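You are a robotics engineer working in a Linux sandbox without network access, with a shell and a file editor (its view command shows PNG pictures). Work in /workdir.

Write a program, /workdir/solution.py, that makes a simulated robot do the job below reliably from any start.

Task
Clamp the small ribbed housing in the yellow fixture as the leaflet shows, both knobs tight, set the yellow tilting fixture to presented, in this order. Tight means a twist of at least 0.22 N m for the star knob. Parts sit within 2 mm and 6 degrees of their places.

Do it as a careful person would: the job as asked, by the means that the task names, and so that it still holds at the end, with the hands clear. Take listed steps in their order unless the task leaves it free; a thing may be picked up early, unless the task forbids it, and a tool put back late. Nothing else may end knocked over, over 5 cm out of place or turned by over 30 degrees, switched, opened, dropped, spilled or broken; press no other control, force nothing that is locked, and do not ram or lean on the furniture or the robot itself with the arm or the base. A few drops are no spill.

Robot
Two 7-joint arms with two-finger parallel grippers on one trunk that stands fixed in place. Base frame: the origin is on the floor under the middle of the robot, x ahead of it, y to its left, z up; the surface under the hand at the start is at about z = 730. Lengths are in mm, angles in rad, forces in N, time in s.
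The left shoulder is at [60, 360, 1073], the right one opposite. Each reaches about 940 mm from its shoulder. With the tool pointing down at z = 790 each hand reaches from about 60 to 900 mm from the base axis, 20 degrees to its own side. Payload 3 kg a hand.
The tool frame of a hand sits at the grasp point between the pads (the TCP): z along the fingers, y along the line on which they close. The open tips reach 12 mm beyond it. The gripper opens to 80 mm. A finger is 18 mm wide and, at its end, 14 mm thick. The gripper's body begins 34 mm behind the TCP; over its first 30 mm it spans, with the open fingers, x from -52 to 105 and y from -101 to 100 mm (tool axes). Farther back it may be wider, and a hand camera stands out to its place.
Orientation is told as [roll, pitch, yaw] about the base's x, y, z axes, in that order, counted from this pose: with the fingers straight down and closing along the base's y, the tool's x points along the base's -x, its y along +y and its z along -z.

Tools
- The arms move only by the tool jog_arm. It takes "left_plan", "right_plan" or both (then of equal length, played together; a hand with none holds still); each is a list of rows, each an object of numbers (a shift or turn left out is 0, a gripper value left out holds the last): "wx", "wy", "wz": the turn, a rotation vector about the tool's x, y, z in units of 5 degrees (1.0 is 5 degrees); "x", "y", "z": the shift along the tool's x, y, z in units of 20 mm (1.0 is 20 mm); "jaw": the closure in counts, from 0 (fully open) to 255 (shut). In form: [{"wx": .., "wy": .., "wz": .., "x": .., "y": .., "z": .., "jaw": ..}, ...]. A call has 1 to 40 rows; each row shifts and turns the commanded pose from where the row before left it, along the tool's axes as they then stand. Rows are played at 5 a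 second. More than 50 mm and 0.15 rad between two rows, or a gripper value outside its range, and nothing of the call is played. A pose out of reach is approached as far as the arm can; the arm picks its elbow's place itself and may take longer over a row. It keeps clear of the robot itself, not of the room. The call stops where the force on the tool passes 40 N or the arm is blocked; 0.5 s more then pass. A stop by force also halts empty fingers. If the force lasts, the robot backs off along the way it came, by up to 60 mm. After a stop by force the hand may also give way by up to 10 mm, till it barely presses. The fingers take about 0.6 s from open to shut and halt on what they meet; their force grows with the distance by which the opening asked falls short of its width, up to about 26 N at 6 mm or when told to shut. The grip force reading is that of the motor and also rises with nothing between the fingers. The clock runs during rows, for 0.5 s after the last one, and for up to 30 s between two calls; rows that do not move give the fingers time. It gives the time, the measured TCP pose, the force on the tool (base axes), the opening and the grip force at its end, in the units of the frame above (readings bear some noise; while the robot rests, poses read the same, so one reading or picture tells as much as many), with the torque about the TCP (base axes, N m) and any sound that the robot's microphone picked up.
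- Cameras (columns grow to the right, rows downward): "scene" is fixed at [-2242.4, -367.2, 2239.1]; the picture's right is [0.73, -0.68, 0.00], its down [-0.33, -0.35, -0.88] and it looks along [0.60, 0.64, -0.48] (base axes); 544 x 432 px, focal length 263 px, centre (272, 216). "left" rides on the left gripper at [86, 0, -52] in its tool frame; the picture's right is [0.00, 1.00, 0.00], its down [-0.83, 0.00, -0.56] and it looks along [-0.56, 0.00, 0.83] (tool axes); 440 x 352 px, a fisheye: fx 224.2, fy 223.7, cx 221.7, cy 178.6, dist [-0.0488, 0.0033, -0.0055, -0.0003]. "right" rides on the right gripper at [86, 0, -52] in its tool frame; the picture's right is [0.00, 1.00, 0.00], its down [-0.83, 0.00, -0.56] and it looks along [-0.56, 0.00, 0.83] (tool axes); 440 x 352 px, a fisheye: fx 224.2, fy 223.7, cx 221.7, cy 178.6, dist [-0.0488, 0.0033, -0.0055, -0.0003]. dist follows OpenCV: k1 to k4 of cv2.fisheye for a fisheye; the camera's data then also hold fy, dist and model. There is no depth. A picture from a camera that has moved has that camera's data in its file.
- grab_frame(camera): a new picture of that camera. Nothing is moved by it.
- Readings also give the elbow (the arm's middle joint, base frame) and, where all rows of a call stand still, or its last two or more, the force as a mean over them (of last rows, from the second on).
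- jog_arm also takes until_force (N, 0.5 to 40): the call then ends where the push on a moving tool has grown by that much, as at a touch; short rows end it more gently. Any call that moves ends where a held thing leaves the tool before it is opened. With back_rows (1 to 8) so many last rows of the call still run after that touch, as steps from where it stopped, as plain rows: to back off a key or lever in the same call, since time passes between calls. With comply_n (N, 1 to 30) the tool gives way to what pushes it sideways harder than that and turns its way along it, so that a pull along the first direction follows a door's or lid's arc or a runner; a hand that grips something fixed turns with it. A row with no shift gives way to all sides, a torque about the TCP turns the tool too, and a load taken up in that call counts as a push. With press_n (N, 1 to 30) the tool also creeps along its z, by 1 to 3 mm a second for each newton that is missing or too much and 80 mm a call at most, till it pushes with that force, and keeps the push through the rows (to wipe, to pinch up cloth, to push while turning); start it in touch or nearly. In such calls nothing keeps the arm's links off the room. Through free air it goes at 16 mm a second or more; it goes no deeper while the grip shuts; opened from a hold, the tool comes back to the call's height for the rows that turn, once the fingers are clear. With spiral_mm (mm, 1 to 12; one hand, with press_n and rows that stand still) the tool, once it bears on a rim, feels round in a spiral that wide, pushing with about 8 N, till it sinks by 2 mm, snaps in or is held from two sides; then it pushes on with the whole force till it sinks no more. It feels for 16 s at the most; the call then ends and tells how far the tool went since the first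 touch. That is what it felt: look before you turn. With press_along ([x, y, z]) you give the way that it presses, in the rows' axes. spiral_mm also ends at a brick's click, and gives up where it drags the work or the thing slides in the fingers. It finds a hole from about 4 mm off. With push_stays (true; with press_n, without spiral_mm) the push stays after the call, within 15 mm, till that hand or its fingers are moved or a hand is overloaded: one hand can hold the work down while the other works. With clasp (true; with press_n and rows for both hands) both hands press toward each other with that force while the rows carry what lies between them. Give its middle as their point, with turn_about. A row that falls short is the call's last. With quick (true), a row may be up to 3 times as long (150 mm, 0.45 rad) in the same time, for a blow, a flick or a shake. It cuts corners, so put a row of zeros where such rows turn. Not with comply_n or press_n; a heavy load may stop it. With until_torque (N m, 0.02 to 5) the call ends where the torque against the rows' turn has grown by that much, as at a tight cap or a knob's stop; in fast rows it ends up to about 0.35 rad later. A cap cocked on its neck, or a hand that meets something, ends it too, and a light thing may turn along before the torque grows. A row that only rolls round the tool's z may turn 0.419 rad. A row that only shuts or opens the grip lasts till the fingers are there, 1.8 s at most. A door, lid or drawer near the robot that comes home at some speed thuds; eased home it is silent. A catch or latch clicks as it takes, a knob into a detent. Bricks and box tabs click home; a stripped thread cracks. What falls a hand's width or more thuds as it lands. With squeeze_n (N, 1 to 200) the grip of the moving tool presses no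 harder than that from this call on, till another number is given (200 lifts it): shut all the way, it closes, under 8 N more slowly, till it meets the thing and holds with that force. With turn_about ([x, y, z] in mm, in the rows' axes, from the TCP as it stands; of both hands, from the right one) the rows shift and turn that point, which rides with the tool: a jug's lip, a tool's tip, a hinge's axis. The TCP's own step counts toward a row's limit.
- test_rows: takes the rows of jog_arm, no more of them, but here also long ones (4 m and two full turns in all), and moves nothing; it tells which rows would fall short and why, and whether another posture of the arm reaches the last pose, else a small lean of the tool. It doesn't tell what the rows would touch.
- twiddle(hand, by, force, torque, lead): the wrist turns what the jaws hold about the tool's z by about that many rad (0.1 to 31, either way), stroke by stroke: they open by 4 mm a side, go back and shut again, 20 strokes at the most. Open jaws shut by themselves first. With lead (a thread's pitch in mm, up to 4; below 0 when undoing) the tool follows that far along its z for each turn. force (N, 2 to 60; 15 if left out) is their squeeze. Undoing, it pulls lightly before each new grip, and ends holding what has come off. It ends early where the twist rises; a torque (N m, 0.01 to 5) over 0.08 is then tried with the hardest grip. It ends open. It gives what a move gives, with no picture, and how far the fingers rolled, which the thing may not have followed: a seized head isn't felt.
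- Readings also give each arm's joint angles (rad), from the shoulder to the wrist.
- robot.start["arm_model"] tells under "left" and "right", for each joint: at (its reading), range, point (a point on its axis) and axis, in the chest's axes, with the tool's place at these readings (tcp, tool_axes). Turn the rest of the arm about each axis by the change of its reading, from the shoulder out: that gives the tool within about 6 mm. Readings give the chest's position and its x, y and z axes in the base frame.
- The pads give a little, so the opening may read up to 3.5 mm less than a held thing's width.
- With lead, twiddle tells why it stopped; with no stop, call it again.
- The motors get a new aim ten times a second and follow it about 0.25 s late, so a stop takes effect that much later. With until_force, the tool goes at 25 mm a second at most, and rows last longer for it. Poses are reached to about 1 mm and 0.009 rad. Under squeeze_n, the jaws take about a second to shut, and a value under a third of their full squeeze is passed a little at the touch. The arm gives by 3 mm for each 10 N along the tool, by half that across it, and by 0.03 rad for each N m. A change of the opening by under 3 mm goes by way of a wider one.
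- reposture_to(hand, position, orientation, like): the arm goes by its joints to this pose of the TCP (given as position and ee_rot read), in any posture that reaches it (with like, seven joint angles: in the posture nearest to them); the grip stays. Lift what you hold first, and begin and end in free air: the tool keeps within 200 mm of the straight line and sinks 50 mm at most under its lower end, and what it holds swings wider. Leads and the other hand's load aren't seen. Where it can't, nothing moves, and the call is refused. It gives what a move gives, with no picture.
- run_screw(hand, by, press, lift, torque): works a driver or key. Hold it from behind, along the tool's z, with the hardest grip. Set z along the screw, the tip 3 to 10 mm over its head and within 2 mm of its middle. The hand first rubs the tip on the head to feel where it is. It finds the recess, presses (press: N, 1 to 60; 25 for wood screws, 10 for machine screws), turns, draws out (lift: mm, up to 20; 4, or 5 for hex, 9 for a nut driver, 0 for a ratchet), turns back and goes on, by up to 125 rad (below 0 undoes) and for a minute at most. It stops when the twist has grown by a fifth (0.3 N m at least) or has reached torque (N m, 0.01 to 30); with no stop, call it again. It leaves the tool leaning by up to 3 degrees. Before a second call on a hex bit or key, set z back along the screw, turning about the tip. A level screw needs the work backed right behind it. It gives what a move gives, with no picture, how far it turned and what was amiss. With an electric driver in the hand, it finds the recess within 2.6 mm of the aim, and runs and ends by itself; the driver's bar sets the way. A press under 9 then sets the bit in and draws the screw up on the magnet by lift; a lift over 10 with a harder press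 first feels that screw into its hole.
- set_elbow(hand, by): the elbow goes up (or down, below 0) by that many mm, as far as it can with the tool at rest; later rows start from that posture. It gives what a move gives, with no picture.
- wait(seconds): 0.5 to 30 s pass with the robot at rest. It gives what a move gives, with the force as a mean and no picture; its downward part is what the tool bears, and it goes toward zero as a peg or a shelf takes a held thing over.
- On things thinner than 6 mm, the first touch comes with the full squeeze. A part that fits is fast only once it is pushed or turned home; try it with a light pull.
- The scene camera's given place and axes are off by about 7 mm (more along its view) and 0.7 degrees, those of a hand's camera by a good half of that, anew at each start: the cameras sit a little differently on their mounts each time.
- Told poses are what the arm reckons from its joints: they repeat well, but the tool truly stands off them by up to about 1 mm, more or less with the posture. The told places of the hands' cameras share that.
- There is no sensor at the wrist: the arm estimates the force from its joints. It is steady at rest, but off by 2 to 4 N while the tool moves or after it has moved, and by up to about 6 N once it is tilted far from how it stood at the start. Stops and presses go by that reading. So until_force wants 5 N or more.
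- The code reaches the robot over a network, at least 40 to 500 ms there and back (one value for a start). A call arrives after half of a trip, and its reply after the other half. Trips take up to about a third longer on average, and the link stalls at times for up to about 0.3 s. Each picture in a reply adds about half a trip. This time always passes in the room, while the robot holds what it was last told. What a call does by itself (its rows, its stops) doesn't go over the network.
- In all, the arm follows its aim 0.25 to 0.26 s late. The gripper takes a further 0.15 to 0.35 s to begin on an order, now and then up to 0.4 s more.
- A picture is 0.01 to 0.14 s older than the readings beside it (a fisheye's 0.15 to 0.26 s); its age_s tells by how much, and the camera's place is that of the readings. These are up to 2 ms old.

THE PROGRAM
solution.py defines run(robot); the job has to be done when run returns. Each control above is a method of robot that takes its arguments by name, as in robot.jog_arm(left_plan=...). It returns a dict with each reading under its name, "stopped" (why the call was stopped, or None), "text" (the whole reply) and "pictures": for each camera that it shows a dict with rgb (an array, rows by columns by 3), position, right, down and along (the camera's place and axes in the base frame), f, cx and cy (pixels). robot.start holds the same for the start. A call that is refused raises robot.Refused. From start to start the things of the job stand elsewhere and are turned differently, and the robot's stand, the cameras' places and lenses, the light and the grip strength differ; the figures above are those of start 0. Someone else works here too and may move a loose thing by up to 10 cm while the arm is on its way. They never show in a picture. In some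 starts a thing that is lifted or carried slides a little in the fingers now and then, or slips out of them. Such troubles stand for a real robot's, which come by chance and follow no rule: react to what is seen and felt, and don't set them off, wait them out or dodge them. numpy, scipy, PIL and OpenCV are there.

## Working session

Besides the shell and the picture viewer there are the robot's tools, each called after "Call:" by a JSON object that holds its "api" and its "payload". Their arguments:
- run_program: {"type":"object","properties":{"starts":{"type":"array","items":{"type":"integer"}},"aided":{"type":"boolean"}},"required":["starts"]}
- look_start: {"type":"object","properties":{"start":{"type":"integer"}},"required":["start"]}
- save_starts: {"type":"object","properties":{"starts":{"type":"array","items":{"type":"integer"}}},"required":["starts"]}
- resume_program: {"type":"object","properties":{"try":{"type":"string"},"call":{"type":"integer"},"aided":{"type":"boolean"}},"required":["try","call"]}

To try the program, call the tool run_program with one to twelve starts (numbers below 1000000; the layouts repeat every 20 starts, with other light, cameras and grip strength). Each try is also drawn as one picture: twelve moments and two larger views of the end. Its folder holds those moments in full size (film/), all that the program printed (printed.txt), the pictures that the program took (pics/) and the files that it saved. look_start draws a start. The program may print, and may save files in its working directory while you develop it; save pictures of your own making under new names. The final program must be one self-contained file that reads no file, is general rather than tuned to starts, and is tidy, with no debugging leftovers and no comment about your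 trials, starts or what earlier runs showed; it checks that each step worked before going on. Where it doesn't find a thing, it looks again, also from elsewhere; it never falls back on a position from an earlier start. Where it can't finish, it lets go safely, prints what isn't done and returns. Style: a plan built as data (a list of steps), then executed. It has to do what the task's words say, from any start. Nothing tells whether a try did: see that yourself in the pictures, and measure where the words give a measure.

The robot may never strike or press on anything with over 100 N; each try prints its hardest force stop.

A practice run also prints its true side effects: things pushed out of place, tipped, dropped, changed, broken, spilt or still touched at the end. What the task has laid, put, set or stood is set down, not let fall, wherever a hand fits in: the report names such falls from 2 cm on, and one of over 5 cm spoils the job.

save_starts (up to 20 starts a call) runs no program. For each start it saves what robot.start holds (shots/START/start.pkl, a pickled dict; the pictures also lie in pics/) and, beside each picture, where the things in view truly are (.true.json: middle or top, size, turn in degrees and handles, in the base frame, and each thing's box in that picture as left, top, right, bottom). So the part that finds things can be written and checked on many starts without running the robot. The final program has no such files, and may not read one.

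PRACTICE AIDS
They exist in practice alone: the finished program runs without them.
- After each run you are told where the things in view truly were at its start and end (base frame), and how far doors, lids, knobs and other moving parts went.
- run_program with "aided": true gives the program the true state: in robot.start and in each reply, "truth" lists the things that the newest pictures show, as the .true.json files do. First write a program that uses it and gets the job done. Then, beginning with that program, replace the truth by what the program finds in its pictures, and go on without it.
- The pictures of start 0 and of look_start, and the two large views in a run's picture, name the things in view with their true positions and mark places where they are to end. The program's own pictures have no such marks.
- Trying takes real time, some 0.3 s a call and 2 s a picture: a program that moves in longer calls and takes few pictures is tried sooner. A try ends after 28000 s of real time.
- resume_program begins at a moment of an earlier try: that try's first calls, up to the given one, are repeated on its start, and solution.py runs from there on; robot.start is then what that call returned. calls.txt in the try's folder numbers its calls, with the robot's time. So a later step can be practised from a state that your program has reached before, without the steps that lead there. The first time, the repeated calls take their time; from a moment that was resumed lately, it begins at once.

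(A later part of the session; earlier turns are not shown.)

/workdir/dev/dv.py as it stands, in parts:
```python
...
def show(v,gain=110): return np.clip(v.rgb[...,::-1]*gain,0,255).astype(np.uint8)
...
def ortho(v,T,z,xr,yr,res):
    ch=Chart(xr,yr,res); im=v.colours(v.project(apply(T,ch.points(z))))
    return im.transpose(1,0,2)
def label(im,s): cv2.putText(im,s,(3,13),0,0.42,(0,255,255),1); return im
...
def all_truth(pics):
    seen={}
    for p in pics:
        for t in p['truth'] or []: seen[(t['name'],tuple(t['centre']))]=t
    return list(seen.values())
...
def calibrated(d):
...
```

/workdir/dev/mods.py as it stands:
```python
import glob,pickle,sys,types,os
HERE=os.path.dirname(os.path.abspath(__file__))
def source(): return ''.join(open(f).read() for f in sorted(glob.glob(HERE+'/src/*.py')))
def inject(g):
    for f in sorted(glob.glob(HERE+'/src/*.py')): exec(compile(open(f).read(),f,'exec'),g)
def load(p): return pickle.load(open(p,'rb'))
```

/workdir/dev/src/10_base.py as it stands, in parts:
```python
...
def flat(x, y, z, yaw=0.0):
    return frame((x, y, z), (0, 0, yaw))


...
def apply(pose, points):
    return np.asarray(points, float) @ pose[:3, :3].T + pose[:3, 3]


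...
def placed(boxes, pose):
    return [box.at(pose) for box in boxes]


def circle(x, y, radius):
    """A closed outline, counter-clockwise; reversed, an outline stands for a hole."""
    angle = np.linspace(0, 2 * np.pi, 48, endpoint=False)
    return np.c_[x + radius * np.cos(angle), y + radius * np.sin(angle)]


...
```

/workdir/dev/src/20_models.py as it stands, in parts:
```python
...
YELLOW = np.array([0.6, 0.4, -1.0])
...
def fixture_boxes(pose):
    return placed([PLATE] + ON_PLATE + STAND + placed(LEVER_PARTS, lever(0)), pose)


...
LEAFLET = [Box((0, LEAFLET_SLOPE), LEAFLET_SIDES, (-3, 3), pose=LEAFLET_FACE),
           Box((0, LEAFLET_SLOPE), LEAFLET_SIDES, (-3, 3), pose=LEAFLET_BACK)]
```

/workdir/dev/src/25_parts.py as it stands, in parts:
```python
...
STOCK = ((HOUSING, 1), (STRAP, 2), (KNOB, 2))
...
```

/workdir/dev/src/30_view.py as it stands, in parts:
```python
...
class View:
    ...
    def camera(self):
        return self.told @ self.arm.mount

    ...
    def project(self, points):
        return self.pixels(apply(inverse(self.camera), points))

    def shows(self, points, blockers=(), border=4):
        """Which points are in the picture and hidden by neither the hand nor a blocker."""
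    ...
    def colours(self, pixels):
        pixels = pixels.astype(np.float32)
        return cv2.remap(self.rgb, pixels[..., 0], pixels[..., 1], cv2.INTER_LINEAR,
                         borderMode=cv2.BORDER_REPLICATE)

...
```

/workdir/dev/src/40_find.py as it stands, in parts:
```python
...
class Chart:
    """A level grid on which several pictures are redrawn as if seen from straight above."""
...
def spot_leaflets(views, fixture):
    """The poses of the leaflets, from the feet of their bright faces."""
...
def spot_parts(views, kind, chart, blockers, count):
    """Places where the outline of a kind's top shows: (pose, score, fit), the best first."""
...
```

```bash
cd /workdir/dev; python - <<'E'
from dv import *
pics,views,F=calibrated('../runs/016_start23')
K=F@flat(0,-590,0)
V=[v for v in views if v.shows(apply(K,np.array([[0,0,50.]])))[0]]
print([(v.name,v.pic['tag'],np.round(v.camera[:3,3]-F[:3,3]).tolist()) for v in V])
ims=[]
for z in (0,40,70,100):
    m=np.mean([ortho(v,F,z,(-200,160),(-760,-360),1) for v in V[:3]],0); ims.append(label(np.clip(m[...,::-1]*110,0,255).astype(np.uint8).copy(),f'z{z}'))
top=np.hstack(ims)
low=np.hstack([cv2.resize(show(v),(480,384)) for v in (V*3)[:3]])
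cv2.imwrite('a.png',np.vstack([top,low]))
E
```

```text
[(4, 'cal', [-3.0, 90.0, 268.0]), (6, 'survey', [-75.0, -284.0, 402.0]), (7, 'survey', [-61.0, -43.0, 403.0])]
```

View /workdir/dev/a.png

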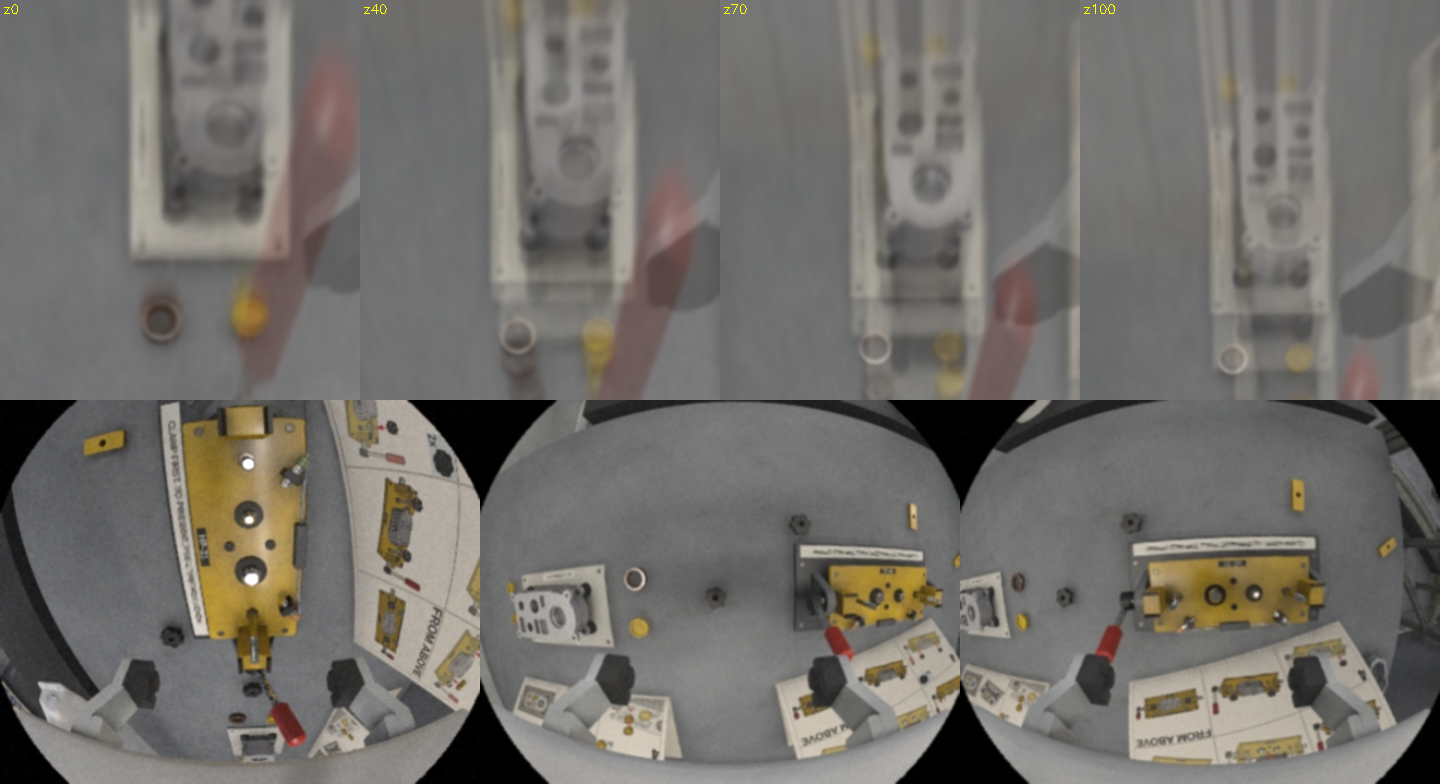

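```bash
cd /workdir/dev; cat > t7.py <<'E'
from dv import *
import sys
for d in sorted(glob.glob('../runs/016_*')+glob.glob('../runs/015_*'))[int(sys.argv[1])::2]:
    pics,views,F=calibrated(d); views=[v for v in views if v.pic['tag'] in('survey','cal')]
    L=spot_leaflets(views,F); B=fixture_boxes(F)+[b for l in L for b in placed(LEAFLET,l)]
    chart=Chart((280,1000),(F[1,3]-520,F[1,3]+480),2.0); tr=all_truth(pics)
    for kind,n in STOCK[1:]:
        out=[]
        for pose,score,fit in spot_parts(views,kind,chart,B,n+3):
            near=min(tr,key=lambda t:np.linalg.norm(np.array(t['centre'][:2])-pose[:2,3])); dd=np.linalg.norm(np.array(near['centre'][:2])-pose[:2,3])
            vs=sorted([v for v in views if v.shows(pose[None,:3,3],B)[0]],key=lambda v:np.linalg.norm(v.camera[:3,3]-pose[:3,3]))[:3]
            if not vs: continue
            top=np.mean([v.colours(v.project(apply(pose,np.c_[kind.touches,np.full(len(kind.touches),kind.height)]))[None])[0].mean(0) for v in vs],0)
            ring=np.mean([np.median(v.colours(v.project(apply(pose,np.c_[circle(0,0,42),np.zeros(48)]))[None])[0],0) for v in vs],0)
            rel=top/ring
            out.append(f"{near['name'][-5:] if dd<8 else '-'}:{score:.2f}/{fit.support:.2f} b{rel.mean():.2f} y{rel@YELLOW/rel.mean():.2f}")
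        print(d[-2:],kind.name,' | '.join(out),flush=True)
E
export OMP_NUM_THREADS=1; python t7.py 0 >/tmp/o1 & python t7.py 1 >/tmp/o2; wait; cat /tmp/o1 /tmp/o2 | sort -k2,2 -s
```

```text
t0 knob  knob:0.65/0.64 b0.58 y0.06 |  knob:0.61/0.72 b0.64 y0.02 |  plug:0.42/0.31 b0.98 y0.75 |  seal:0.41/0.34 b0.61 y0.13 | -:0.25/0.31 b1.41 y0.08
21 knob  knob:0.63/0.67 b0.60 y0.06 |  knob:0.53/0.45 b0.61 y0.06 |  seal:0.41/0.39 b0.61 y0.14 |  plug:0.40/0.32 b0.90 y0.74 | -:0.33/0.30 b1.11 y0.02
23 knob  knob:0.59/0.50 b0.55 y0.06 |  knob:0.59/0.46 b0.56 y0.05 | -:0.42/0.41 b1.43 y0.01 |  seal:0.41/0.36 b0.62 y0.14 |  plug:0.41/0.38 b0.87 y0.73
25 knob  knob:0.70/0.65 b0.55 y0.06 |  knob:0.61/0.77 b0.59 y0.06 |  plug:0.43/0.46 b1.01 y0.86 |  seal:0.41/0.40 b0.60 y0.17 | -:0.33/0.28 b1.03 y0.01
27 knob  knob:0.68/0.66 b0.64 y0.06 |  knob:0.67/0.69 b0.50 y0.06 |  plug:0.42/0.42 b1.00 y0.84 |  seal:0.41/0.34 b0.58 y0.16 | -:0.33/0.38 b1.04 y-0.00
29 knob  knob:0.68/0.57 b0.59 y0.06 |  knob:0.60/0.60 b0.71 y0.05 |  plug:0.42/0.39 b1.01 y0.83 |  seal:0.40/0.38 b0.61 y0.15 | -:0.36/0.33 b1.14 y0.02
16 knob  knob:0.60/0.67 b0.60 y0.07 |  knob:0.57/0.56 b0.58 y0.06 |  plug:0.46/0.38 b0.98 y0.83 |  seal:0.43/0.42 b0.59 y0.18 | -:0.32/0.37 b1.16 y0.02
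22 knob  knob:0.69/0.62 b0.51 y0.06 |  knob:0.63/0.53 b0.69 y0.08 |  seal:0.42/0.28 b0.62 y0.14 |  plug:0.40/0.34 b0.91 y0.80 | -:0.27/0.23 b1.11 y-0.01
24 knob  knob:0.69/0.61 b0.53 y0.06 |  knob:0.57/0.60 b0.59 y0.06 |  seal:0.43/0.36 b0.60 y0.15 |  plug:0.41/0.36 b0.95 y0.84 | -:0.31/0.37 b0.77 y0.02
26 knob  knob:0.66/0.64 b0.45 y0.05 |  knob:0.56/0.61 b0.54 y0.11 |  plug:0.42/0.33 b0.99 y0.79 |  seal:0.41/0.36 b0.59 y0.15 | -:0.35/0.34 b1.20 y0.01
28 knob  knob:0.69/0.61 b0.55 y0.05 |  knob:0.62/0.62 b0.54 y0.05 |  plug:0.43/0.33 b0.97 y0.83 |  seal:0.42/0.33 b0.65 y0.14 | -:0.28/0.26 b1.39 y0.08
t0 strap strap:0.88/0.68 b1.22 y0.83 | strap:0.85/0.72 b1.14 y0.93
21 strap strap:0.89/0.72 b1.15 y0.92 | strap:0.86/0.70 b1.23 y0.68 | -:0.44/0.23 b1.15 y0.01 | -:0.40/0.30 b0.71 y0.02 | -:0.39/0.53 b1.44 y0.07
23 strap strap:0.86/0.57 b1.18 y0.65 | strap:0.86/0.76 b1.24 y0.74 | -:0.46/0.34 b1.03 y-0.03 | -:0.42/0.48 b1.33 y0.00 | -:0.41/0.30 b1.19 y0.02
25 strap strap:0.92/0.71 b1.14 y0.95 | strap:0.90/0.69 b1.26 y0.73 | -:0.46/0.26 b1.14 y0.01 | -:0.41/0.26 b0.67 y0.02 | -:0.40/0.30 b0.92 y-0.02
27 strap strap:0.86/0.54 b1.17 y0.96 | strap:0.81/0.61 b1.06 y0.96 | -:0.42/0.32 b0.84 y-0.01 | -:0.40/0.21 b0.69 y0.03 | -:0.39/0.30 b0.79 y-0.00
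29 strap strap:0.89/0.71 b1.08 y0.85 | strap:0.89/0.59 b1.38 y0.54 | -:0.44/0.20 b0.82 y-0.05 | -:0.42/0.25 b0.71 y0.03 | -:0.42/0.24 b1.12 y0.01
16 strap strap:0.88/0.73 b1.17 y0.89 | strap:0.82/0.66 b1.15 y0.84 | -:0.42/0.25 b1.15 y0.02 | -:0.39/0.58 b1.43 y0.08 | -:0.38/0.31 b0.90 y0.02
22 strap strap:0.89/0.53 b1.26 y0.64 | strap:0.89/0.59 b1.14 y0.86 | -:0.40/0.30 b0.75 y0.02 | -:0.40/0.29 b1.22 y0.00 | -:0.40/0.29 b0.65 y-0.00
24 strap strap:0.89/0.70 b1.27 y0.69 | strap:0.88/0.72 b1.32 y0.77 | -:0.41/0.30 b0.76 y0.02 | -:0.40/0.24 b1.17 y0.01 | -:0.39/0.43 b1.41 y0.07
26 strap strap:0.88/0.64 b1.21 y0.99 | strap:0.87/0.57 b1.15 y0.92 | -:0.39/0.38 b1.24 y0.00 | -:0.39/0.22 b1.03 y-0.01 | -:0.39/0.34 b0.79 y0.02
28 strap strap:0.90/0.70 b1.14 y0.87 | strap:0.83/0.69 b1.12 y0.89 | -:0.46/0.31 b1.15 y0.02 | -:0.41/0.24 b0.73 y0.02 | -:0.39/0.35 b1.19 y-0.02
```

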